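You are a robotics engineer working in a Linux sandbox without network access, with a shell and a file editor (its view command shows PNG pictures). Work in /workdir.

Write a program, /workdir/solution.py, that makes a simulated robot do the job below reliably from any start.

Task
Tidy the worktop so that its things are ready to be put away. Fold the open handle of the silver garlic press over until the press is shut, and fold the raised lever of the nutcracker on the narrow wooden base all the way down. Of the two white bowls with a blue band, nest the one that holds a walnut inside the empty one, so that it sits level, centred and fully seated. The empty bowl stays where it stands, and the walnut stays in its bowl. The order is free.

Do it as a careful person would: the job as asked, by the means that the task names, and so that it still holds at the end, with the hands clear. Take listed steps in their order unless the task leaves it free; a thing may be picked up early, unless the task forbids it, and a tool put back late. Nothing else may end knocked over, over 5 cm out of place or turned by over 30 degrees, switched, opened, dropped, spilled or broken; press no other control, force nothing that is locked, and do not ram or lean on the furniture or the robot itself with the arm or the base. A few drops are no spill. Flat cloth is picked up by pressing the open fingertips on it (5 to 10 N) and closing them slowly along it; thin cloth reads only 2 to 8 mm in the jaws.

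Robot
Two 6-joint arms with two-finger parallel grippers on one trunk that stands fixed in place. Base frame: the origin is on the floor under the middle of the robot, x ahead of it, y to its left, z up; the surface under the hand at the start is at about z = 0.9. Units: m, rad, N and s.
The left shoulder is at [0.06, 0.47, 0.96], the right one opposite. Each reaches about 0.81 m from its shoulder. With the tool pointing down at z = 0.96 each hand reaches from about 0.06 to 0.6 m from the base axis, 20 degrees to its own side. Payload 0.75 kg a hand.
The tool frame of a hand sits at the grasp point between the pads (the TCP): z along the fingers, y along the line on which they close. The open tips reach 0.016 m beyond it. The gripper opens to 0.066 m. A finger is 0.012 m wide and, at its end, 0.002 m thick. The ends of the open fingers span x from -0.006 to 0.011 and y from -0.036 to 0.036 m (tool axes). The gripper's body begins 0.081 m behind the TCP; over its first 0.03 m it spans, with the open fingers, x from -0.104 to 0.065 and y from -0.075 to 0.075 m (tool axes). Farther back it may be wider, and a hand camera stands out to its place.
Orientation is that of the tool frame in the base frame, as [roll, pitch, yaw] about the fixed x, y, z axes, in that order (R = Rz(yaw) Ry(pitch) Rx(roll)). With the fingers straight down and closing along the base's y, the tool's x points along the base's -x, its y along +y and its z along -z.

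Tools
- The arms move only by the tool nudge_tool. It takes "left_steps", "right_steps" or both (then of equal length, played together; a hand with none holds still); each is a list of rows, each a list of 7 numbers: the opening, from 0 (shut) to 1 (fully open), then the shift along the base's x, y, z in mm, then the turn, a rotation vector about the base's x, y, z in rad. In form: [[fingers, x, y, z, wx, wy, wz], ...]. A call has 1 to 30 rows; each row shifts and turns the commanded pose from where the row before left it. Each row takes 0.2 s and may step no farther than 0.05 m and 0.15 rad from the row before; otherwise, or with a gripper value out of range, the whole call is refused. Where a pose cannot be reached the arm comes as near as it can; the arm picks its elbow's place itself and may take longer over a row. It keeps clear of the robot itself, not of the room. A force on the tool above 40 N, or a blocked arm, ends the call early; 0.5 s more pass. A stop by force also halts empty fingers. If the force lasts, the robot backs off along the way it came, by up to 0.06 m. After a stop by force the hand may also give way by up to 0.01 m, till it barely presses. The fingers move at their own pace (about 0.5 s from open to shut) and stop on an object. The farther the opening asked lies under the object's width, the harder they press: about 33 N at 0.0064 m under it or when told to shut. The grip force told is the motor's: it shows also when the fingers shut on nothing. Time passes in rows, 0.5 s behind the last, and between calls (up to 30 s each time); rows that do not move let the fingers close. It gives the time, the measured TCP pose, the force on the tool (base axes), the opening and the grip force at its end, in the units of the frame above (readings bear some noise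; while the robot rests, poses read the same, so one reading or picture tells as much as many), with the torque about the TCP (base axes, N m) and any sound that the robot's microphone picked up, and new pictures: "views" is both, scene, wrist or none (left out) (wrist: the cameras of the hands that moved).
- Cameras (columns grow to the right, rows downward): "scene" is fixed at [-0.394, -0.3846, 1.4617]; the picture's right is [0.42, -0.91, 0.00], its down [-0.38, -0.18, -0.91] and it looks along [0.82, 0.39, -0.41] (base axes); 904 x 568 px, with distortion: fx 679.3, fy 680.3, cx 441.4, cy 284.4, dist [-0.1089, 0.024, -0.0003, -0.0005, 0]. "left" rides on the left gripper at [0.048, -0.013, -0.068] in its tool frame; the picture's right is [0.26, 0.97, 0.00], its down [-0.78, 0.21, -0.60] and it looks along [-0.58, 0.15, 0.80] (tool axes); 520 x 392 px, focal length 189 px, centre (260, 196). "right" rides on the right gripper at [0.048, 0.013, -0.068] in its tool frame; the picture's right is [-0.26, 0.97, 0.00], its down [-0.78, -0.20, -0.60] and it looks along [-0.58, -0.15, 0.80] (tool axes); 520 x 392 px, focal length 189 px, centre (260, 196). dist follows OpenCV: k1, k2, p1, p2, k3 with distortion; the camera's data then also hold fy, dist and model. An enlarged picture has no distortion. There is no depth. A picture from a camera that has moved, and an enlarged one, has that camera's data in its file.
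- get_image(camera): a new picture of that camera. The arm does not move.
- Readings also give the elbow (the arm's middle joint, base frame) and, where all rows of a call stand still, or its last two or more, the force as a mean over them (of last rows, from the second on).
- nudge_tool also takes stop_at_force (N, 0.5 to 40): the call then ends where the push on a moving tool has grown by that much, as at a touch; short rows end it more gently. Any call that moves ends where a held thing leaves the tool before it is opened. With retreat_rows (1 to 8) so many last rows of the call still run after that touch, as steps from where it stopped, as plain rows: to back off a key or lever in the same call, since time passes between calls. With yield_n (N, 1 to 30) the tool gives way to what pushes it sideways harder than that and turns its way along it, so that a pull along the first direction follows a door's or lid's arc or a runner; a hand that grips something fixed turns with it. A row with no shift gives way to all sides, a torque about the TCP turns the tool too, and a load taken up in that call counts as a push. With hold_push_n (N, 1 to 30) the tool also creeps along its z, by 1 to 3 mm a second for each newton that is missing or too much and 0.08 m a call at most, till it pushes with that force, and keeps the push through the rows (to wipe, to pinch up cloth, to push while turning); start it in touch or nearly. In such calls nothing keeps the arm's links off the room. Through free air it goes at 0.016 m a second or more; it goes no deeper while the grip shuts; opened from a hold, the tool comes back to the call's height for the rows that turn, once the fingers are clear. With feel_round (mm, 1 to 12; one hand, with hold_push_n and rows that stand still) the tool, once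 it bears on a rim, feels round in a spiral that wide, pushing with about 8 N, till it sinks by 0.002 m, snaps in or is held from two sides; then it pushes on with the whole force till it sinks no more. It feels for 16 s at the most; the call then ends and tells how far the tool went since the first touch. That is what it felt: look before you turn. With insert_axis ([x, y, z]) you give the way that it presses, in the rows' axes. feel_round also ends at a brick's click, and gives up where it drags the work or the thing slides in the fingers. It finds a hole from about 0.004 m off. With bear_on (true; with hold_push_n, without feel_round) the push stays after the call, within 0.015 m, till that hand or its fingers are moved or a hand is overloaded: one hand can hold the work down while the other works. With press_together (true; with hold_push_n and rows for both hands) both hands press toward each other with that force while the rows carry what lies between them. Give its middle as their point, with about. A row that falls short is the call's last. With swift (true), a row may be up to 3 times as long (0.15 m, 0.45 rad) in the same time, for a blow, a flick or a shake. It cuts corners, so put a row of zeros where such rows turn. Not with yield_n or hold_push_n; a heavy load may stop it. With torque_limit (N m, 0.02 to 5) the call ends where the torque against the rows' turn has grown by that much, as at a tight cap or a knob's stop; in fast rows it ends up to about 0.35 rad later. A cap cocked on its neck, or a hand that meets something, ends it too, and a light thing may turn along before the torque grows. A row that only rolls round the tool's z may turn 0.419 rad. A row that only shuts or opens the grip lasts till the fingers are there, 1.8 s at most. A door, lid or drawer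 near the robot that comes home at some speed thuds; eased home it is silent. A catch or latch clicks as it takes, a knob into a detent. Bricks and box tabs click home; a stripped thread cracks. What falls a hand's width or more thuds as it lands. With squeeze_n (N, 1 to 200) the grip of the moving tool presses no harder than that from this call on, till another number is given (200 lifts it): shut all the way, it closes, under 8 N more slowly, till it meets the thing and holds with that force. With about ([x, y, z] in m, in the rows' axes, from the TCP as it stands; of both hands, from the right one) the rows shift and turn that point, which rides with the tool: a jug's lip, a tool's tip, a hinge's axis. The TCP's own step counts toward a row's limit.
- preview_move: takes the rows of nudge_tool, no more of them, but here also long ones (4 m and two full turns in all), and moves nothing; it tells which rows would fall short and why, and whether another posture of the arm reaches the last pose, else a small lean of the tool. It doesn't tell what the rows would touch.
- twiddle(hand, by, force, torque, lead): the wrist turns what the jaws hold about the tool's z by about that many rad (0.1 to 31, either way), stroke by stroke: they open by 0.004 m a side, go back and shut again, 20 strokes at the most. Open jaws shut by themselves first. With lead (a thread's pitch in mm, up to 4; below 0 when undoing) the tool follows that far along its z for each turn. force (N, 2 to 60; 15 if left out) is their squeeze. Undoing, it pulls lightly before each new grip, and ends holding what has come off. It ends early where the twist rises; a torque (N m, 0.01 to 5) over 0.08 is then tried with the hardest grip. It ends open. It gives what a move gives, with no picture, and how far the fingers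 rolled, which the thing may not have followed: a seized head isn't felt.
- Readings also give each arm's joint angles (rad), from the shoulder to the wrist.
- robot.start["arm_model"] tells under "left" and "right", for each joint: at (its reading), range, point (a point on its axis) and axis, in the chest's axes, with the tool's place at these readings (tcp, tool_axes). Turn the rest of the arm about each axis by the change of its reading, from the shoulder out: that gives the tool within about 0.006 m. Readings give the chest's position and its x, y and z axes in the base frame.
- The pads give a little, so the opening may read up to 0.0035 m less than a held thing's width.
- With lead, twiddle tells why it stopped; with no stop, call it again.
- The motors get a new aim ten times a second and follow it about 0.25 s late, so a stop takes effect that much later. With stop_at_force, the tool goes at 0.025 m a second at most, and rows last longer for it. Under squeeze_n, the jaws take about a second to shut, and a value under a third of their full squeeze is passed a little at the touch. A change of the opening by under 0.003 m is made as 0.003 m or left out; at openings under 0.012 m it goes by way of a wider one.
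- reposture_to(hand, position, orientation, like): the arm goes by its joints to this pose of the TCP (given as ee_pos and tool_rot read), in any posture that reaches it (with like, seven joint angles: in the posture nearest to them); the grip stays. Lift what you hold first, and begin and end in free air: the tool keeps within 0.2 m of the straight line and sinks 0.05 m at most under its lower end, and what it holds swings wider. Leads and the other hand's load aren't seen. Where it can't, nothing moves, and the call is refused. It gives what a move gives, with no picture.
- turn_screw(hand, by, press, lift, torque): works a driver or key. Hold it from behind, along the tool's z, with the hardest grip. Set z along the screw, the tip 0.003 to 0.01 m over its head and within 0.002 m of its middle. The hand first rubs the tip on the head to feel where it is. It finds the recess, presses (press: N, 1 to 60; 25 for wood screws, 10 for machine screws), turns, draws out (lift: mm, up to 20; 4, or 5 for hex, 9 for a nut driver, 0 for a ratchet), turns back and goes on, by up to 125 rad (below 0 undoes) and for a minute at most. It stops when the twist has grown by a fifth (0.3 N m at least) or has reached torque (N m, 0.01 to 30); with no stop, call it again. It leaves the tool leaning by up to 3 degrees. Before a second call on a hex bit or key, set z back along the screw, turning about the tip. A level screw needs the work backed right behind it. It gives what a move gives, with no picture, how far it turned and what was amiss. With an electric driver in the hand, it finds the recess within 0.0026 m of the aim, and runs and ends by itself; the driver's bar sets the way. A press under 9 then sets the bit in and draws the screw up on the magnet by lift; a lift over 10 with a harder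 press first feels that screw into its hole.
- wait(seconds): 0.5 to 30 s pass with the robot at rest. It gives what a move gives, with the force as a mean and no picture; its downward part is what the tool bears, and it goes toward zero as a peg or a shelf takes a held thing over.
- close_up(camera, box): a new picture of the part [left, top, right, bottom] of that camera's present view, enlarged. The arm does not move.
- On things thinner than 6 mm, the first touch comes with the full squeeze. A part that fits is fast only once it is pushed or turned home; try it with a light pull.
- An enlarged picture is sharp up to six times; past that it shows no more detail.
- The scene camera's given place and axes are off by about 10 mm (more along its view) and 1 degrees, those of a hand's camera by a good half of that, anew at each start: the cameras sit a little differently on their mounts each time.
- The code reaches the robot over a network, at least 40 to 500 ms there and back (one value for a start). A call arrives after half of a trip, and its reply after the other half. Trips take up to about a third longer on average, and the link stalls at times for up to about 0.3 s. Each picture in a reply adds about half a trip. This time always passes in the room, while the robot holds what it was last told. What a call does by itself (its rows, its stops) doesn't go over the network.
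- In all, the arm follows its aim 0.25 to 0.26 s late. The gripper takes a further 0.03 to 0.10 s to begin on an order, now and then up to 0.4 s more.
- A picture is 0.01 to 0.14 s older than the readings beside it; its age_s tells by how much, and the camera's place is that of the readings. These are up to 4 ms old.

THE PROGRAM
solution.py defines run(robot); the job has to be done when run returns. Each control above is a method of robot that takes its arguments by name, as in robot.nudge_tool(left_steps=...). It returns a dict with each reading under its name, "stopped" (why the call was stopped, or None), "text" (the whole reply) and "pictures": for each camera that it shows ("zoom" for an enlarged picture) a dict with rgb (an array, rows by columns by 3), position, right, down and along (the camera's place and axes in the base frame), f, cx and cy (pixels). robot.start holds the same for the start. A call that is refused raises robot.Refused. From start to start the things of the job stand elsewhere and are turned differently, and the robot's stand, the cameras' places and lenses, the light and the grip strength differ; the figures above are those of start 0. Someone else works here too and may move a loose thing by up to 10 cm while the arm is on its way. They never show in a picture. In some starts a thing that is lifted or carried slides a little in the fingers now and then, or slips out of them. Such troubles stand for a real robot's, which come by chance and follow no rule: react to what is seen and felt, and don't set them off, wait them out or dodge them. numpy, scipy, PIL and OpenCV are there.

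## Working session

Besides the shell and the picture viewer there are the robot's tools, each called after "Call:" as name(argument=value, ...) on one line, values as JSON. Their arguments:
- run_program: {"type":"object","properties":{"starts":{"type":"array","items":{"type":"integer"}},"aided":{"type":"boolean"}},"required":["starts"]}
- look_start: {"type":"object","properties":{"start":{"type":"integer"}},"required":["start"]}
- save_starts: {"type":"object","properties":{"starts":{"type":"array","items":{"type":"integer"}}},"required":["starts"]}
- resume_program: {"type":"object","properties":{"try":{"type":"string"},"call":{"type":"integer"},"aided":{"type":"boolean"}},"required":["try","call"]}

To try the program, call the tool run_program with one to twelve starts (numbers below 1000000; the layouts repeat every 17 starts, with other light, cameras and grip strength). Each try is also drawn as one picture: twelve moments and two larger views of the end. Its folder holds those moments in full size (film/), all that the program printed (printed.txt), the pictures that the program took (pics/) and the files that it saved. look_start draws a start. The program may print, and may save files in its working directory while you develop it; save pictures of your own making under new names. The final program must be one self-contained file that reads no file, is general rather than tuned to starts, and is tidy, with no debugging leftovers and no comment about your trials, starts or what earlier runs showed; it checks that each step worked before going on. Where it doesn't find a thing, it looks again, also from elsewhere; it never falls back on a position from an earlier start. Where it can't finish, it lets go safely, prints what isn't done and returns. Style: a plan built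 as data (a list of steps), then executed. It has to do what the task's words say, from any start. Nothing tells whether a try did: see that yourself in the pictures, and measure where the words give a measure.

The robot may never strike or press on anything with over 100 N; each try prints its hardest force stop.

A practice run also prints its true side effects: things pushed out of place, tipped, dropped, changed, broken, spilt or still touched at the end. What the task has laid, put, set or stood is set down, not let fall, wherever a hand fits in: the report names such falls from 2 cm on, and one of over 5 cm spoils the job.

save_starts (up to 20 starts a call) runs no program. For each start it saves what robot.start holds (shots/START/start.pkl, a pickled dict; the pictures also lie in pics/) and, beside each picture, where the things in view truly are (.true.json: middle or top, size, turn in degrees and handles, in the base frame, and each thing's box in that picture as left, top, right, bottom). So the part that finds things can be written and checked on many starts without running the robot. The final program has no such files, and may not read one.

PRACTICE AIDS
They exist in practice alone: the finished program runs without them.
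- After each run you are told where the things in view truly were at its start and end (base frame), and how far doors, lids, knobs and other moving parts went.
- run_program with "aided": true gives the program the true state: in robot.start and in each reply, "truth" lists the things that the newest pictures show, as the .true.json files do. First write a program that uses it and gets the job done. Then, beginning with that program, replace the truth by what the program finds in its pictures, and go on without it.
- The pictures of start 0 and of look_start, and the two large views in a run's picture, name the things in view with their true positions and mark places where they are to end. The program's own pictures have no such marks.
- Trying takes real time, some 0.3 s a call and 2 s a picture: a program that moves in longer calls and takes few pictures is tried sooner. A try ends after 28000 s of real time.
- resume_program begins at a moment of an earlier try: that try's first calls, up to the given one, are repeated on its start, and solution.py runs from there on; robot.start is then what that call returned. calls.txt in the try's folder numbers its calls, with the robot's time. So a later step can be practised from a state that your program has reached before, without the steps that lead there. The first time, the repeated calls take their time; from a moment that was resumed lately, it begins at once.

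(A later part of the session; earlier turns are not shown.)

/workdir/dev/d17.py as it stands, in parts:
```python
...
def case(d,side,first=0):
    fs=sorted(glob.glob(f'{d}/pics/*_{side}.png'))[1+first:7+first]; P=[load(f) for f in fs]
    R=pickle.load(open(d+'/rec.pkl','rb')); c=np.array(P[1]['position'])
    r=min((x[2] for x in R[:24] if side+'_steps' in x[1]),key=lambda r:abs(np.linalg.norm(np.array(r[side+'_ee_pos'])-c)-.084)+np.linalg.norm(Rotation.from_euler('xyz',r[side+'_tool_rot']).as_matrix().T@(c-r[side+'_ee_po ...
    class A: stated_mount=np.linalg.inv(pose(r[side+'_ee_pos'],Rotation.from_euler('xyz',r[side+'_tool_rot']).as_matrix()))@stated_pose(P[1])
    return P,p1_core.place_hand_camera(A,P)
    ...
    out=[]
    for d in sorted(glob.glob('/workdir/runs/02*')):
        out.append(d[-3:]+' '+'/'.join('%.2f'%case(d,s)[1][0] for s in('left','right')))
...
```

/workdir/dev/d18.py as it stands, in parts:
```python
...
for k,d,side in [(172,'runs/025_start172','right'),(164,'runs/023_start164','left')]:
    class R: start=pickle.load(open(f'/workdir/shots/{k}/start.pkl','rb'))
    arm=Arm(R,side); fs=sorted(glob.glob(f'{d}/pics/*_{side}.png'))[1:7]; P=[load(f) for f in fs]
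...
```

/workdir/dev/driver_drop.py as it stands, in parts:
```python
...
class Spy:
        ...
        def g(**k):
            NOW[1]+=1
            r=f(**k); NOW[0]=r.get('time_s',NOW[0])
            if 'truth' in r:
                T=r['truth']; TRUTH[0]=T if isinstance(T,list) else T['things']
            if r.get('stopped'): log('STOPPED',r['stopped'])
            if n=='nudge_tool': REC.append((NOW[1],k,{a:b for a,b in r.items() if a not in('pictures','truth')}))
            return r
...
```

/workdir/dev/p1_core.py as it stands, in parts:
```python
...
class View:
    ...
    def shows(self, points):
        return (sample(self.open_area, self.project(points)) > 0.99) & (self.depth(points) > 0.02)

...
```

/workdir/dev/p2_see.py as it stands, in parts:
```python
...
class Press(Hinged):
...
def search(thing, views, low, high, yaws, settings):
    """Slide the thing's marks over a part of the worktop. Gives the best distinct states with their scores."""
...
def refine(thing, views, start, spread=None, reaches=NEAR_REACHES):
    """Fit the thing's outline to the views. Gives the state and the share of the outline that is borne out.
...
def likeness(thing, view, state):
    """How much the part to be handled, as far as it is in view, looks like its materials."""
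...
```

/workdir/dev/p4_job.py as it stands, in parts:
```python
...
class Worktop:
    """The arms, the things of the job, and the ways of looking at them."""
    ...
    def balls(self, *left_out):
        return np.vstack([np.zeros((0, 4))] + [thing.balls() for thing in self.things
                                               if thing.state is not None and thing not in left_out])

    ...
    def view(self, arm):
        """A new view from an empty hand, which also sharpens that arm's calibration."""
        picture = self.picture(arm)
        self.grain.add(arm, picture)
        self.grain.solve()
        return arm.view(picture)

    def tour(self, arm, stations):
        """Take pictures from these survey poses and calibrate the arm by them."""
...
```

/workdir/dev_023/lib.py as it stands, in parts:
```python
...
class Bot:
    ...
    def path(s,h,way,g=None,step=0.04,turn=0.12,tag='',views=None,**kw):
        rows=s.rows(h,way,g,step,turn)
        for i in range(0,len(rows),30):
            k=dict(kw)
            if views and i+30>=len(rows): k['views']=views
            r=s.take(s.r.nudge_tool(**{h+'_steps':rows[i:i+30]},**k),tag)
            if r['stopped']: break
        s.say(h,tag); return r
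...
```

View /workdir/runs/028_start180/film.png

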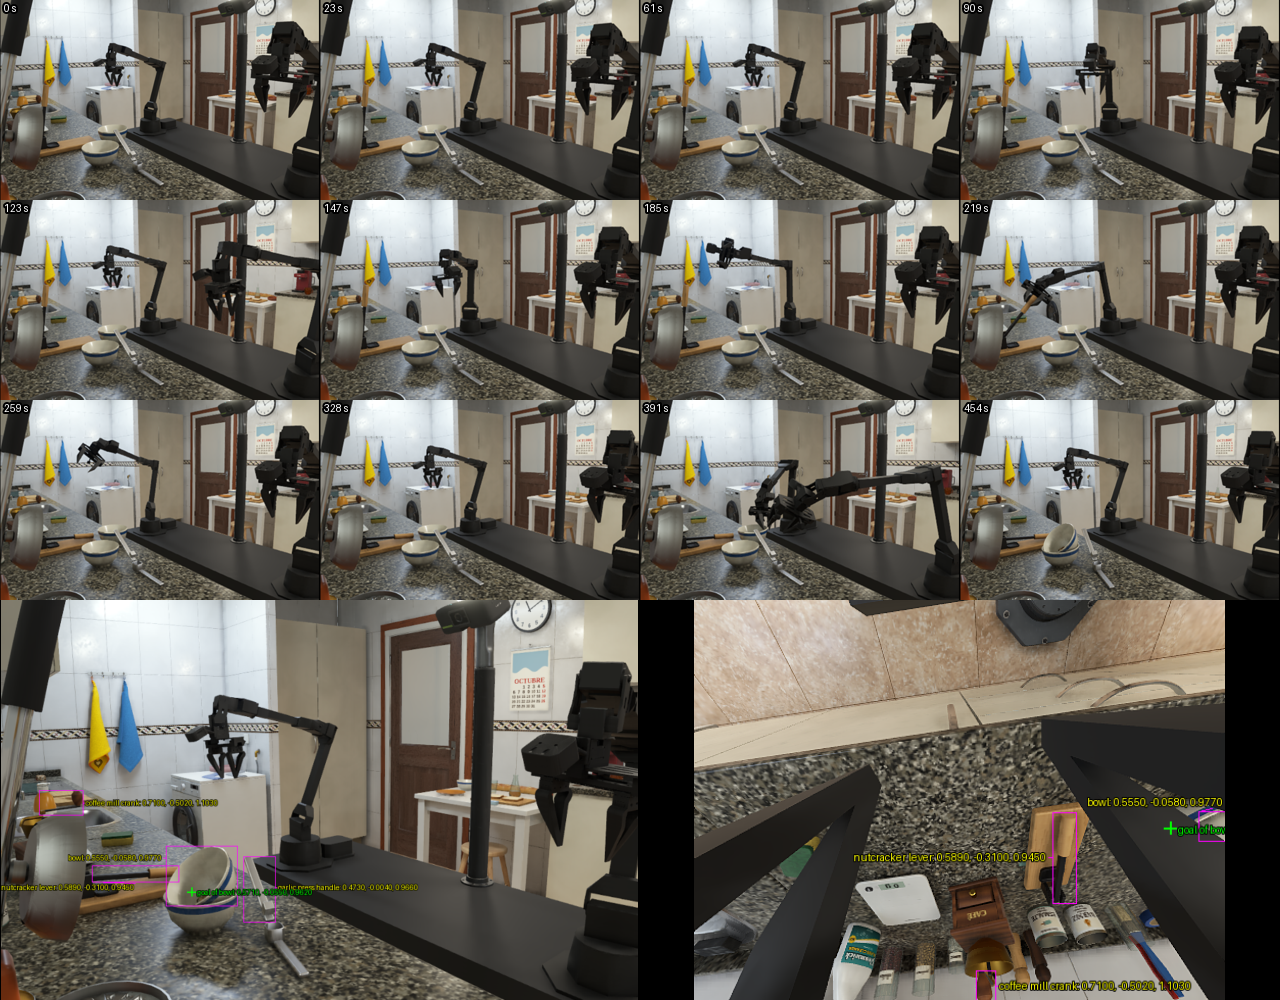

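```bash
cd /workdir; cat dev/bench.py | head -50; echo ------; cat dev/bench2.py; echo ------; cat dev/bench3.py; echo -----; cat dev/collect.py | head -30; python3 - <<'EOF'
import glob,numpy as np
from PIL import Image
fs=sorted(glob.glob('/workdir/runs/028_start180/pics/*.png'))[3:15]
ims=[np.array(Image.open(f).convert('RGB').resize((390,294))) for f in fs]
Image.fromarray(np.vstack([np.hstack(ims[i:i+4]) for i in (0,4,8)])).save('/workdir/m.png')
EOF
```

```text
import sys,pickle,glob,time; sys.path.insert(0,'/workdir/dev')
from p4_job import *
from multiprocessing import Pool
LOGGER[0]=lambda *a:None
np.set_printoptions(precision=3,suppress=True,linewidth=170)
def truth_state(name,T):
    key='garlic press handle' if 'press' in name else None
    for t in T:
        if 'pivot' in t and (('press' in name and 'garlic' in t['name']) or ('nut' in name and 'nutcracker' in t['name'])):
            return t
def load():
    out=[]
    for f in sorted(glob.glob('/workdir/runs/*/dump.pkl')):
        try: D=pickle.load(open(f,'rb'))
        except Exception as ex: continue
        for k,e in enumerate(D):
            if e[0]=='look' and len(e)==5 and isinstance(e[-1],list) and 'bowl' not in e[1]:
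                t=truth_state(e[1],e[-1])
                if t: out.append((f.split('/')[-2],k,e[1],e[2],e[3],t))
    return out
if __name__=='__main__':
    L=load(); print(len(L)); 
    for l in L[-12:]: print(l[0],l[2],l[4],l[5])
    pickle.dump(L,open('/tmp/looks.pkl','wb'))
------
import sys,pickle,glob,time; sys.path.insert(0,'/workdir/dev')
from p4_job import *
from multiprocessing import Pool
LOGGER[0]=lambda *a:None
np.set_printoptions(precision=3,suppress=True,linewidth=170)
L=pickle.load(open('/tmp/looks.pkl','rb'))
def tstate(name,t):
    ax=t['axis']; 
    if 'press' in name: return np.array([*t['pivot'][:2],np.arctan2(ax[1],ax[0])+np.pi/2,np.radians(t['now'])])
    return np.array([*t['pivot'][:2],(np.arctan2(ax[1],ax[0])-np.pi/2)%(2*np.pi),-np.radians(t['now'])])
def ref(i):
    run,k,name,v,st,t=L[i]; th=Press() if 'press' in name else Nutcracker(); T=tstate(name,t)
    rng=np.random.default_rng(0); best=[]
    for n in range(14):
        s0=T+np.r_[rng.uniform(-.01,.01,2)*(n>0),0,0]
        s,sh=refine(th,[v],s0); best.append((sh,s))
    sh,s=max(best,key=lambda b:b[0])
    return s,sh,T
if __name__=='__main__':
    t=time.time(); R=Pool(2).map(ref,range(len(L))); pickle.dump(R,open('/tmp/refs.pkl','wb')); print(time.time()-t)
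    for l,(s,sh,T) in zip(L,R): print(l[0],l[2][:6],f'{np.degrees(T[3]):4.0f} share {sh:.2f}',((s-T)*[1000,1000,57.3,57.3]).round(1))
------
import sys,pickle,glob,time; sys.path.insert(0,'/workdir/dev')
from p4_job import *
import p2_see
from multiprocessing import Pool
LOGGER[0]=lambda *a:None
np.set_printoptions(precision=3,suppress=True,linewidth=170)
L=pickle.load(open('/tmp/looks.pkl','rb')); R=pickle.load(open('/tmp/refs.pkl','rb'))
MOVED=int(sys.argv[1]) if len(sys.argv)>1 else 0
def one(i):
    run,k,name,v,st,t=L[i]; th=Press() if 'press' in name else Nutcracker(); rng=np.random.default_rng(i)
    th.state=np.array(st,float)
    if MOVED: th.state[:3]+=np.r_[rng.uniform(-.07,.07,2),rng.uniform(-.3,.3)]
    top=Worktop.__new__(Worktop); top.full=Bowl('a',[0]); top.empty=Bowl('b',[0])
    t0=time.process_time(); s=top.sighting(th,v); dt=time.process_time()-t0
    if s is None: return None,dt,None
    return np.linalg.norm(th.balls(s)-th.balls(R[i][0]),axis=1).mean(),dt,s
if __name__=='__main__':
    O=Pool(2).map(one,range(len(L)))
    bad=0
    for l,r,(e,dt,s) in zip(L,R,O):
        if e is None or e>0.003:
            bad+=1; print(l[0],l[1],l[2][:6],f'{np.degrees(r[2][3]):4.0f} ref share {r[1]:.2f}', None if e is None else (f'{e*1000:.1f}',((s-r[0])*[1000,1000,57.3,57.3]).round(1)))
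    print('bad',bad,'of',len(L),'time',np.mean([o[1] for o in O]))
-----
import sys,pickle,time; sys.path.insert(0,'/workdir/dev')
from p3_move import *
import t1
SURVEY=[(0.32,0.36,1.15,25,15),(0.33,0.24,1.11,65,5),(0.37,0.20,1.15,45,35),(0.39,0.12,1.16,0,35),(0.35,0.18,1.13,-20,5)]
def survey_pose(arm,x,y,z,yaw,pitch):
    s=np.sign(arm.shoulder[1])
    return pose([x,s*y,z],turn([0,0,-s*np.radians(yaw)])@turn([0,-np.radians(pitch),0])@np.diag([-1.,1,-1]))
def rod(a,b,r):
    n=int(np.linalg.norm(np.subtract(b,a))/0.02)+2
    return np.c_[np.linspace(a,b,n),np.full(n,r)]
def model(start):
    T={t['name']:t for t in (start['truth'] if isinstance(start['truth'],list) else start['truth']['things'])}
    B=np.array(T['bowl']['centre'])*[1,1,0]
    N=B+[.306,-.065,.962]; G=B+[.063,.3,.931]
    o=t1.find(start['pictures']['scene']); w=min(o[:2],key=lambda c:np.linalg.norm(c[0]-B[:2])); e=max(o[:2],key=lambda c:np.linalg.norm(c[0]-B[:2]))
    E=np.r_[e[0]-(w[0]-B[:2]),0]
    ring=lambda c:np.c_[c+0.065*heading(np.arange(16)*np.pi/8)+[0,0,.96],np.full(16,.012)]
    return dict(B=ring(B),E=ring(E),N=np.vstack([rod(N,N+[-.043,0,.245],.015),rod(N+[.02,.04,-.05],N+[-.23,.04,-.05],.015),rod(N+[.02,-.04,-.05],N+[-.23,-.04,-.05],.015)]),
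      G=np.vstack([rod(G,G+[0,-.14,.08],.012),rod(G+[0,0,-.02],G+[0,.165,-.02],.012)]))
def run(robot):
    arms=[Arm(robot,'left'),Arm(robot,'right')]; g=GrainMap(arms); data=[]; M=model(robot.start); balls=np.vstack(list(M.values()))
    def keep(a,p,tag): data.append((a.side,p,{k:v for k,v in a.reply.items() if k!='pictures'},tag))
    def shot(a,tag):
        p=robot.get_image(camera=a.side)['pictures'][a.side]; keep(a,p,tag); return p
    try:
        for a in arms:
            S=[(a.reply,robot.start['pictures'][a.side])]; keep(a,S[0][1],'survey')
            for q in SURVEY:
                travel(a,survey_pose(a,*q),np.zeros((0,4))); S.append((a.reply,shot(a,'survey')))
            place_hand_camera(a,[p for r,p in S]); n=[]
```

View /workdir/m.png

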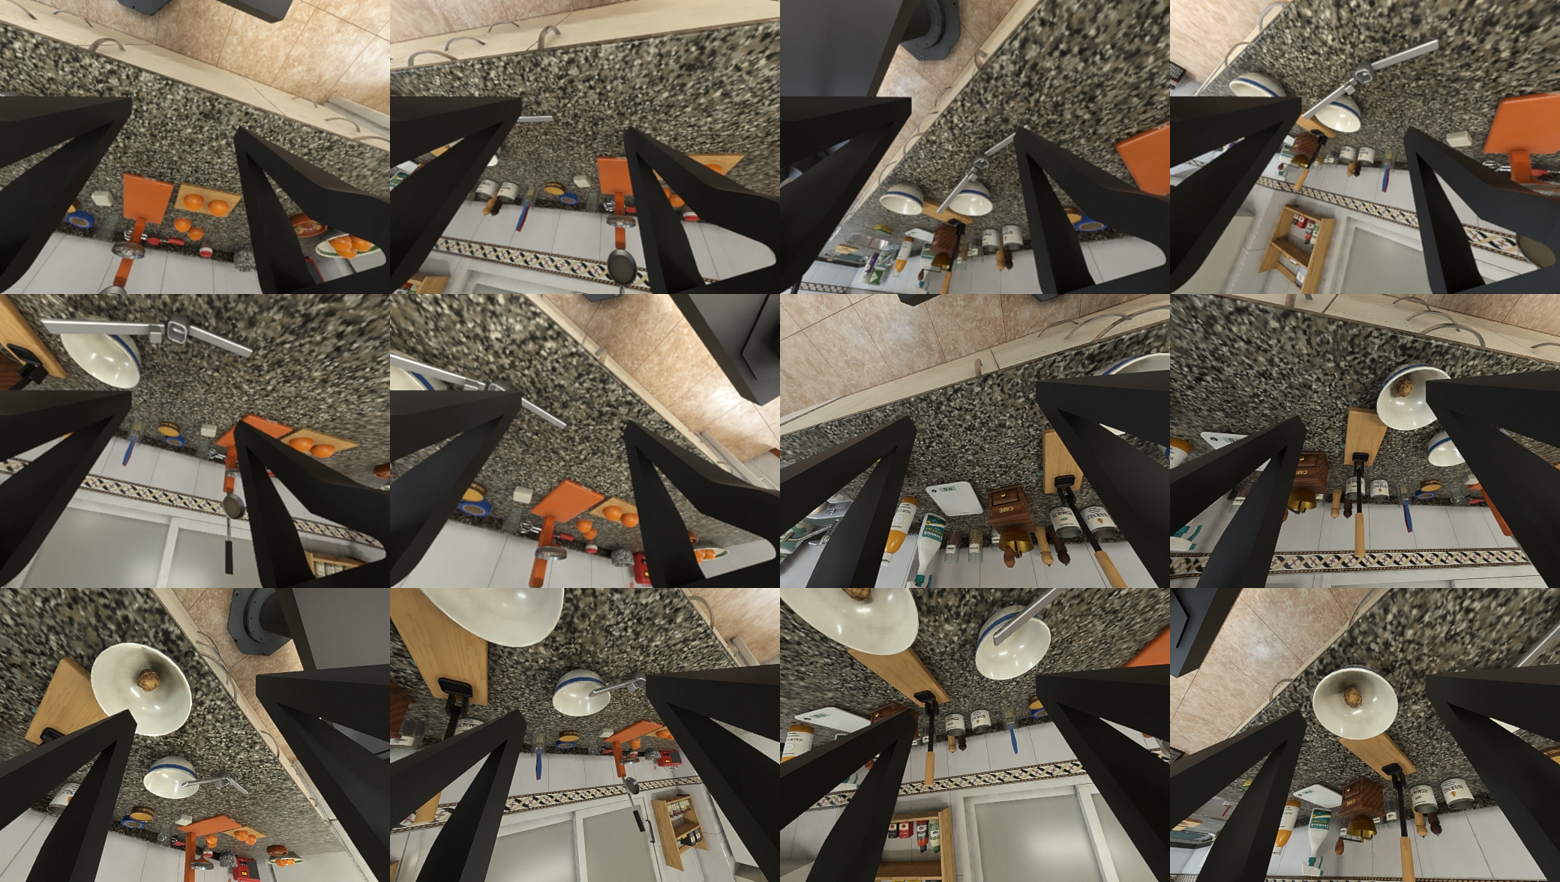

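Call:
save_starts(starts=[180,146,154,160,161,162,165,166,167,168,173,174,175,176,177,178,183,185,152,153])

```text
shots/180: start.pkl, pics/000_scene.true.json, pics/000_right.true.json, pics/000_left.true.json
shots/146: start.pkl, pics/000_scene.true.json, pics/000_right.true.json, pics/000_left.true.json
shots/154: start.pkl, pics/000_scene.true.json, pics/000_right.true.json, pics/000_left.true.json
shots/160: start.pkl, pics/000_scene.true.json, pics/000_right.true.json, pics/000_left.true.json
shots/161: start.pkl, pics/000_scene.true.json, pics/000_right.true.json, pics/000_left.true.json
shots/162: start.pkl, pics/000_scene.true.json, pics/000_right.true.json, pics/000_left.true.json
shots/165: start.pkl, pics/000_scene.true.json, pics/000_right.true.json, pics/000_left.true.json
shots/166: start.pkl, pics/000_scene.true.json, pics/000_right.true.json, pics/000_left.true.json
shots/167: start.pkl, pics/000_scene.true.json, pics/000_right.true.json, pics/000_left.true.json
shots/168: start.pkl, pics/000_scene.true.json, pics/000_right.true.json, pics/000_left.true.json
shots/173: start.pkl, pics/000_scene.true.json, pics/000_right.true.json, pics/000_left.true.json
shots/174: start.pkl, pics/000_scene.true.json, pics/000_right.true.json, pics/000_left.true.json
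shots/175: start.pkl, pics/000_scene.true.json, pics/000_right.true.json, pics/000_left.true.json
shots/176: start.pkl, pics/000_scene.true.json, pics/000_right.true.json, pics/000_left.true.json
shots/177: start.pkl, pics/000_scene.true.json, pics/000_right.true.json, pics/000_left.true.json
shots/178: start.pkl, pics/000_scene.true.json, pics/000_right.true.json, pics/000_left.true.json
shots/183: start.pkl, pics/000_scene.true.json, pics/000_right.true.json, pics/000_left.true.json
shots/185: start.pkl, pics/000_scene.true.json, pics/000_right.true.json, pics/000_left.true.json
shots/152: start.pkl, pics/000_scene.true.json, pics/000_right.true.json, pics/000_left.true.json
shots/153: start.pkl, pics/000_scene.true.json, pics/000_right.true.json, pics/000_left.true.json
```

Call:
save_starts(starts=[155,157,158,137,138,140,148,149,151,136,144,145,147,150])

```text
shots/155: start.pkl, pics/000_scene.true.json, pics/000_right.true.json, pics/000_left.true.json
shots/157: start.pkl, pics/000_scene.true.json, pics/000_right.true.json, pics/000_left.true.json
shots/158: start.pkl, pics/000_scene.true.json, pics/000_right.true.json, pics/000_left.true.json
shots/137: start.pkl, pics/000_scene.true.json, pics/000_right.true.json, pics/000_left.true.json
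shots/138: start.pkl, pics/000_scene.true.json, pics/000_right.true.json, pics/000_left.true.json
shots/140: start.pkl, pics/000_scene.true.json, pics/000_right.true.json, pics/000_left.true.json
shots/148: start.pkl, pics/000_scene.true.json, pics/000_right.true.json, pics/000_left.true.json
shots/149: start.pkl, pics/000_scene.true.json, pics/000_right.true.json, pics/000_left.true.json
shots/151: start.pkl, pics/000_scene.true.json, pics/000_right.true.json, pics/000_left.true.json
shots/136: start.pkl, pics/000_scene.true.json, pics/000_right.true.json, pics/000_left.true.json
shots/144: start.pkl, pics/000_scene.true.json, pics/000_right.true.json, pics/000_left.true.json
shots/145: start.pkl, pics/000_scene.true.json, pics/000_right.true.json, pics/000_left.true.json
shots/147: start.pkl, pics/000_scene.true.json, pics/000_right.true.json, pics/000_left.true.json
shots/150: start.pkl, pics/000_scene.true.json, pics/000_right.true.json, pics/000_left.true.json
```

```bash
cd /workdir; cat > dev/sv1.py <<'EOF'
# replay the first survey of recorded runs -> /tmp/sv/<start>.pkl (views)
import sys,pickle,glob,json,os; sys.path.insert(0,'/workdir/dev')
from p4_job import *
from PIL import Image
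from multiprocessing import Pool
LOGGER[0]=lambda *a:None
def load(f):
    p=json.load(open(f[:-4]+'.json')); p['rgb']=np.array(Image.open(f).convert('RGB')); return p
def one(d):
    k=int(d.split('start')[-1]); out=f'/tmp/sv/{k}.pkl'
    if os.path.exists(out) or not os.path.exists(f'/workdir/shots/{k}/start.pkl'): return
    R=[x[2] for x in pickle.load(open(d+'/rec.pkl','rb'))]; F=sorted(f for f in glob.glob(d+'/pics/*.png') if '000_' not in f)
    class Fake:
        start=pickle.load(open(f'/workdir/shots/{k}/start.pkl','rb'))
        def nudge_tool(s,**a): return R.pop(0)
        def get_image(s,camera):
            f=F.pop(0); assert camera in f; return dict(pictures={camera:load(f)})
    try:
        top=Worktop(Fake()); shots=[s for arm in top.arms for s in top.tour(arm,np.array(top.SURVEY))]
    except Exception as e: return d,repr(e)
    views=[a.view(p,j) for a,p,j in shots]; pickle.dump(views,open(out,'wb'))
if __name__=='__main__':
    os.makedirs('/tmp/sv',exist_ok=True)
    D={d.split('start')[-1]:d for d in sorted(glob.glob('/workdir/runs/02*')) if os.path.exists(d+'/rec.pkl')}
    print([r for r in Pool(2).map(one,list(D.values())) if r],len(os.listdir('/tmp/sv')))
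EOF
OMP_NUM_THREADS=1 timeout 560 python3 dev/sv1.py
cat > dev/sv2.py <<'EOF'
import sys,pickle,glob,json,os; sys.path.insert(0,'/workdir/dev')
from p4_job import *
from multiprocessing import Pool
LOGGER[0]=lambda *a:None
np.set_printoptions(precision=3,suppress=True,linewidth=170)
def truth(k):
    T=json.load(open(f'/workdir/shots/{k%17}/pics/000_scene.true.json'))['things']; B=np.array([t for t in T if t['name']=='bowl' and 'centre' in t][0]['centre'][:2])
    return np.r_[B+[.063,.3],np.pi/2,Press.RAISED]
def one(f):
    k=int(f.split('/')[-1][:-4]); views=pickle.load(open(f,'rb')); th=Press(); T=truth(k); good=[];bad=[]
    for score,st in search(th,views,*Worktop.AREA,th.YAWS,[th.RAISED]):
        s,share=refine(th,views,st); c=th.balls(s)[:,:3]
        lk=max(v.shows(c).mean()*likeness(th,v,s) for v in views)
        e=np.linalg.norm(th.balls(s)-th.balls(T),axis=1).mean()
        (good if e<.025 else bad).append((round(share,2),round(float(score),2),round(lk,2),round(e*1000)))
    f=lambda L:tuple(map(float,max(L))) if L else None
    return f'{k} L{k%17} good {f(good)} bad {f([b for b in bad if b[3]>60])} topscore {max([g[1] for g in good],default=0)} / {max([g[1] for g in bad if g[3]>60],default=0)}'
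if __name__=='__main__':
    for l in Pool(2).imap(one,sorted(glob.glob('/tmp/sv/*.pkl'))): print(l)
EOF
```

```text
[] 36
```

```bash
cd /workdir; OMP_NUM_THREADS=1 timeout 570 python3 dev/sv2.py
```

```text
136 L0 good (0.82, 0.8, 0.9, 5.0) bad (0.19, 0.66, 0.46, 487.0) topscore 0.8 / 0.73
137 L1 good (0.84, 0.64, 0.74, 0.0) bad (0.15, 0.5, 0.72, 259.0) topscore 0.69 / 0.54
138 L2 good (0.83, 0.7, 0.73, 6.0) bad (0.22, 0.57, 0.64, 236.0) topscore 0.7 / 0.57
140 L4 good (0.86, 0.56, 0.82, 1.0) bad (0.16, 0.62, 0.65, 329.0) topscore 0.71 / 0.62
144 L8 good None bad (0.35, 0.73, 0.91, 725.0) topscore 0 / 0.8
145 L9 good (0.82, 0.66, 0.87, 7.0) bad (0.09, 0.63, 0.64, 310.0) topscore 0.79 / 0.64
146 L10 good (0.69, 0.53, 0.73, 4.0) bad (0.26, 0.48, 0.91, 550.0) topscore 0.53 / 0.53
147 L11 good (0.8, 0.65, 0.68, 2.0) bad (0.24, 0.65, 0.75, 565.0) topscore 0.71 / 0.78
148 L12 good (0.86, 0.61, 0.81, 13.0) bad (0.11, 0.62, 0.7, 645.0) topscore 0.61 / 0.77
149 L13 good None bad (0.16, 0.69, 0.44, 664.0) topscore 0 / 0.83
150 L14 good (0.84, 0.67, 0.73, 4.0) bad (0.33, 0.57, 0.7, 151.0) topscore 0.67 / 0.73
151 L15 good (0.83, 0.64, 0.76, 3.0) bad (0.24, 0.62, 0.53, 225.0) topscore 0.64 / 0.8
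152 L16 good (0.83, 0.77, 0.74, 10.0) bad (0.1, 0.79, 0.66, 386.0) topscore 0.77 / 0.92
153 L0 good (0.82, 0.79, 0.91, 4.0) bad (0.25, 0.64, 0.76, 600.0) topscore 0.79 / 0.72
154 L1 good (0.8, 0.69, 0.73, 1.0) bad (0.14, 0.5, 0.63, 189.0) topscore 0.69 / 0.66
155 L2 good (0.77, 0.61, 0.73, 6.0) bad (0.2, 0.66, 0.9, 234.0) topscore 0.73 / 0.79
157 L4 good (0.83, 0.61, 0.66, 3.0) bad (0.2, 0.6, 0.46, 161.0) topscore 0.7 / 0.64
158 L5 good (0.81, 0.68, 0.8, 9.0) bad (0.36, 0.71, 0.87, 725.0) topscore 0.68 / 0.84
160 L7 good (0.84, 0.62, 0.76, 9.0) bad (0.16, 0.58, 0.43, 243.0) topscore 0.72 / 0.68
161 L8 good None bad (0.11, 0.81, 0.75, 719.0) topscore 0 / 0.81
162 L9 good (0.77, 0.75, 0.86, 7.0) bad (0.13, 0.52, 0.76, 660.0) topscore 0.75 / 0.61
164 L11 good (0.82, 0.72, 0.73, 2.0) bad (0.12, 0.65, 0.51, 473.0) topscore 0.72 / 0.74
165 L12 good (0.83, 0.66, 0.88, 10.0) bad (0.21, 0.7, 0.67, 449.0) topscore 0.68 / 0.76
166 L13 good None bad (0.1, 0.73, 0.42, 389.0) topscore 0 / 0.76
167 L14 good (0.88, 0.59, 0.73, 4.0) bad (0.15, 0.64, 0.49, 228.0) topscore 0.64 / 0.69
168 L15 good (0.84, 0.63, 0.79, 3.0) bad (0.33, 0.57, 0.39, 203.0) topscore 0.63 / 0.69
172 L2 good (0.85, 0.72, 0.75, 8.0) bad (0.2, 0.54, 0.84, 239.0) topscore 0.72 / 0.6
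173 L3 good (0.84, 0.72, 0.67, 5.0) bad (0.34, 0.71, 0.91, 661.0) topscore 0.72 / 0.75
174 L4 good (0.83, 0.61, 0.76, 4.0) bad (0.18, 0.57, 0.52, 161.0) topscore 0.7 / 0.59
175 L5 good (0.84, 0.68, 0.8, 9.0) bad (0.15, 0.62, 0.74, 414.0) topscore 0.68 / 0.78
176 L6 good (0.75, 0.73, 0.85, 11.0) bad (0.1, 0.63, 0.91, 657.0) topscore 0.73 / 0.66
177 L7 good (0.81, 0.73, 0.82, 7.0) bad (0.1, 0.63, 0.61, 335.0) topscore 0.73 / 0.74
178 L8 good None bad (0.12, 0.7, 0.91, 566.0) topscore 0 / 0.87
180 L10 good None bad (0.17, 0.56, 0.83, 253.0) topscore 0 / 0.64
183 L13 good (0.85, 0.67, 0.82, 1.0) bad (0.14, 0.68, 0.37, 383.0) topscore 0.67 / 0.83
185 L15 good (0.85, 0.68, 0.82, 5.0) bad (0.17, 0.57, 0.75, 229.0) topscore 0.68 / 0.71
```

```bash
cd /workdir; cat > dev/sv3.py <<'EOF'
import sys; sys.path.insert(0,'/workdir/dev')
from sv2 import *
def one(f):
    k=int(f.split('/')[-1][:-4]); views=pickle.load(open(f,'rb')); th=Press(); T=truth(k); out=[]
    for ap in [(3,3,3,3),(3,5,10,10),(3,8,20,20)]:
        th.CANDIDATES,th.APART=80,ap
        C=search(th,views,*Worktop.AREA,th.YAWS,[th.RAISED])
        E=np.array([np.linalg.norm(th.balls(s)-th.balls(T),axis=1).mean() for _,s in C]); ok=np.flatnonzero(E<.03)
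        out.append(f'{ok[0]:2d} ({C[ok[0]][0]:.2f},{E[ok[0]]*1000:.0f}mm)' if len(ok) else 'none')
    return f'{k} L{k%17} '+' | '.join(out)+'  false '+' '.join(str(s[:3].round(2)) for (_,s),e in list(zip(C,E))[:4] if e>.03)
if __name__=='__main__':
    for l in Pool(2).imap(one,sorted(glob.glob('/tmp/sv/*.pkl'))): print(l)
EOF
OMP_NUM_THREADS=1 timeout 570 python3 dev/sv3.py
```

```text
136 L0  0 (0.80,5mm) |  0 (0.80,5mm) |  0 (0.80,5mm)  false [ 0.2  -0.58  1.61] [0.23 0.59 4.82] [ 0.21 -0.46  4.68]
137 L1  0 (0.69,10mm) |  0 (0.69,10mm) |  0 (0.69,10mm)  false [ 0.23 -0.6   4.19] [0.29 0.03 1.33] [ 0.3  -0.04  4.96]
138 L2  0 (0.70,5mm) |  0 (0.70,5mm) |  0 (0.70,5mm)  false [0.26 0.09 4.82] [ 0.17 -0.58  1.68] [ 0.2  -0.11  1.05]
140 L4  0 (0.71,5mm) |  0 (0.71,5mm) |  0 (0.71,5mm)  false [ 0.27 -0.2   1.61] [0.27 0.11 4.82] [ 0.25 -0.42  1.75]
144 L8 17 (0.65,4mm) |  4 (0.65,4mm) |  3 (0.65,4mm)  false [ 0.21 -0.56  1.68] [ 0.21 -0.6   4.54] [ 0.22 -0.46  4.61]
145 L9  0 (0.79,6mm) |  0 (0.79,6mm) |  0 (0.79,6mm)  false [ 0.17 -0.59  1.82] [0.21 0.46 1.61] [0.22 0.6  4.54]
146 L10  2 (0.53,4mm) |  2 (0.53,4mm) |  2 (0.53,4mm)  false [0.3  0.02 1.33] [ 0.29 -0.03  4.96] [ 0.15 -0.16  2.23]
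147 L11  3 (0.71,11mm) |  2 (0.71,11mm) |  2 (0.71,11mm)  false [ 0.2  -0.54  1.68] [ 0.21 -0.47  4.61] [0.21 0.55 4.61]
148 L12  7 (0.61,9mm) |  3 (0.61,9mm) |  2 (0.61,9mm)  false [ 0.19 -0.55  1.61] [ 0.21 -0.47  4.68] [ 0.19 -0.15  5.1 ]
149 L13 19 (0.64,5mm) |  9 (0.64,5mm) |  5 (0.64,5mm)  false [ 0.19 -0.54  1.61] [ 0.18 -0.16  2.09] [0.21 0.6  4.75] [ 0.21 -0.51  4.61]
150 L14  4 (0.67,6mm) |  2 (0.67,6mm) |  2 (0.67,6mm)  false [0.27 0.2  4.82] [ 0.16 -0.11  2.16] [ 0.25 -0.6   1.47]
151 L15 12 (0.64,8mm) |  5 (0.64,8mm) |  4 (0.64,8mm)  false [ 0.15 -0.1   2.02] [0.26 0.23 4.89] [0.27 0.12 4.82] [ 0.26 -0.18  1.54]
152 L16  6 (0.77,9mm) |  3 (0.77,9mm) |  3 (0.77,9mm)  false [0.23 0.58 1.61] [ 0.2  -0.56  1.61] [0.23 0.54 4.54]
153 L0  0 (0.79,5mm) |  0 (0.79,5mm) |  0 (0.79,5mm)  false [ 0.2  -0.56  1.61] [0.21 0.54 4.89] [ 0.21 -0.52  4.61]
154 L1  0 (0.69,9mm) |  0 (0.69,9mm) |  0 (0.69,9mm)  false [ 0.15 -0.12  2.23] [ 0.29 -0.04  4.96] [ 0.31 -0.45  4.89]
155 L2  1 (0.73,5mm) |  1 (0.73,5mm) |  1 (0.73,5mm)  false [0.26 0.1  4.82] [ 0.23 -0.1   1.26] [0.27 0.04 1.47]
157 L4  0 (0.70,7mm) |  0 (0.70,7mm) |  0 (0.70,7mm)  false [0.27 0.15 4.82] [0.28 0.07 1.54] [ 0.27 -0.19  1.47]
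158 L5 15 (0.68,8mm) |  5 (0.68,8mm) |  4 (0.68,8mm)  false [ 0.22 -0.54  1.68] [ 0.21 -0.57  4.54] [ 0.16 -0.08  2.23] [ 0.22 -0.47  4.61]
160 L7  0 (0.72,7mm) |  0 (0.72,7mm) |  0 (0.72,7mm)  false [0.26 0.07 4.75] [ 0.2  -0.22  5.24] [ 0.21 -0.12  1.05]
161 L8 16 (0.63,4mm) |  5 (0.63,4mm) |  3 (0.63,4mm)  false [ 0.21 -0.56  1.68] [ 0.21 -0.46  4.68] [ 0.21 -0.56  4.61]
162 L9  0 (0.75,6mm) |  0 (0.75,6mm) |  0 (0.75,6mm)  false [ 0.17 -0.14  5.1 ] [ 0.2  -0.24  4.96] [ 0.19 -0.47  4.61]
164 L11  1 (0.72,3mm) |  1 (0.72,3mm) |  1 (0.72,3mm)  false [ 0.2  -0.56  1.61] [0.21 0.48 1.61] [ 0.21 -0.46  4.68]
165 L12  7 (0.68,9mm) |  4 (0.68,9mm) |  3 (0.68,9mm)  false [0.22 0.59 1.68] [ 0.19 -0.55  1.61] [0.24 0.54 4.68]
166 L13 19 (0.65,6mm) |  9 (0.65,6mm) |  6 (0.65,6mm)  false [0.22 0.59 4.82] [0.22 0.47 1.61] [0.21 0.58 1.68] [ 0.19 -0.54  1.61]
167 L14  6 (0.64,7mm) |  3 (0.64,7mm) |  2 (0.64,7mm)  false [ 0.16 -0.1   1.88] [0.27 0.23 4.75] [ 0.22 -0.22  5.17]
168 L15  1 (0.63,5mm) |  1 (0.63,5mm) |  1 (0.63,5mm)  false [0.27 0.09 4.82] [ 0.16 -0.1   2.16] [0.28 0.02 1.61]
172 L2  0 (0.72,9mm) |  0 (0.72,9mm) |  0 (0.72,9mm)  false [0.26 0.09 4.82] [0.26 0.01 1.47] [ 0.21 -0.23  5.17]
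173 L3  2 (0.72,7mm) |  1 (0.72,7mm) |  1 (0.72,7mm)  false [ 0.2  -0.57  1.61] [ 0.21 -0.46  4.68] [ 0.21 -0.57  4.61]
174 L4  0 (0.70,3mm) |  0 (0.70,3mm) |  0 (0.70,3mm)  false [0.27 0.1  4.82] [0.27 0.29 1.47] [0.28 0.07 1.54]
175 L5  6 (0.68,8mm) |  3 (0.68,8mm) |  3 (0.68,8mm)  false [0.21 0.6  4.89] [ 0.2  -0.57  1.61] [ 0.21 -0.46  4.68]
176 L6  0 (0.73,8mm) |  0 (0.73,8mm) |  0 (0.73,8mm)  false [0.27 0.18 4.68] [ 0.24 -0.58  1.54] [ 0.25 -0.4   4.68]
177 L7  1 (0.73,12mm) |  1 (0.73,12mm) |  1 (0.73,12mm)  false [0.25 0.54 4.75] [0.25 0.38 1.61] [0.27 0.1  4.82]
178 L8 48 (0.57,3mm) | 16 (0.57,3mm) |  9 (0.57,3mm)  false [ 0.22 -0.6   1.75] [ 0.21 -0.45  4.68] [ 0.15 -0.08  1.95] [ 0.21 -0.6   4.61]
180 L10 23 (0.52,4mm) | 10 (0.52,4mm) |  7 (0.52,4mm)  false [0.28 0.05 4.89] [ 0.3  -0.04  4.89] [ 0.23 -0.22  2.16] [ 0.29 -0.15  1.4 ]
183 L13 10 (0.67,3mm) |  7 (0.67,3mm) |  5 (0.67,3mm)  false [0.21 0.59 4.75] [0.21 0.46 1.68] [ 0.21 -0.47  1.75] [ 0.16 -0.13  2.09]
185 L15  1 (0.68,8mm) |  1 (0.68,8mm) |  1 (0.68,8mm)  false [0.27 0.17 4.68] [0.15 0.03 2.09] [ 0.15 -0.09  2.02]
```

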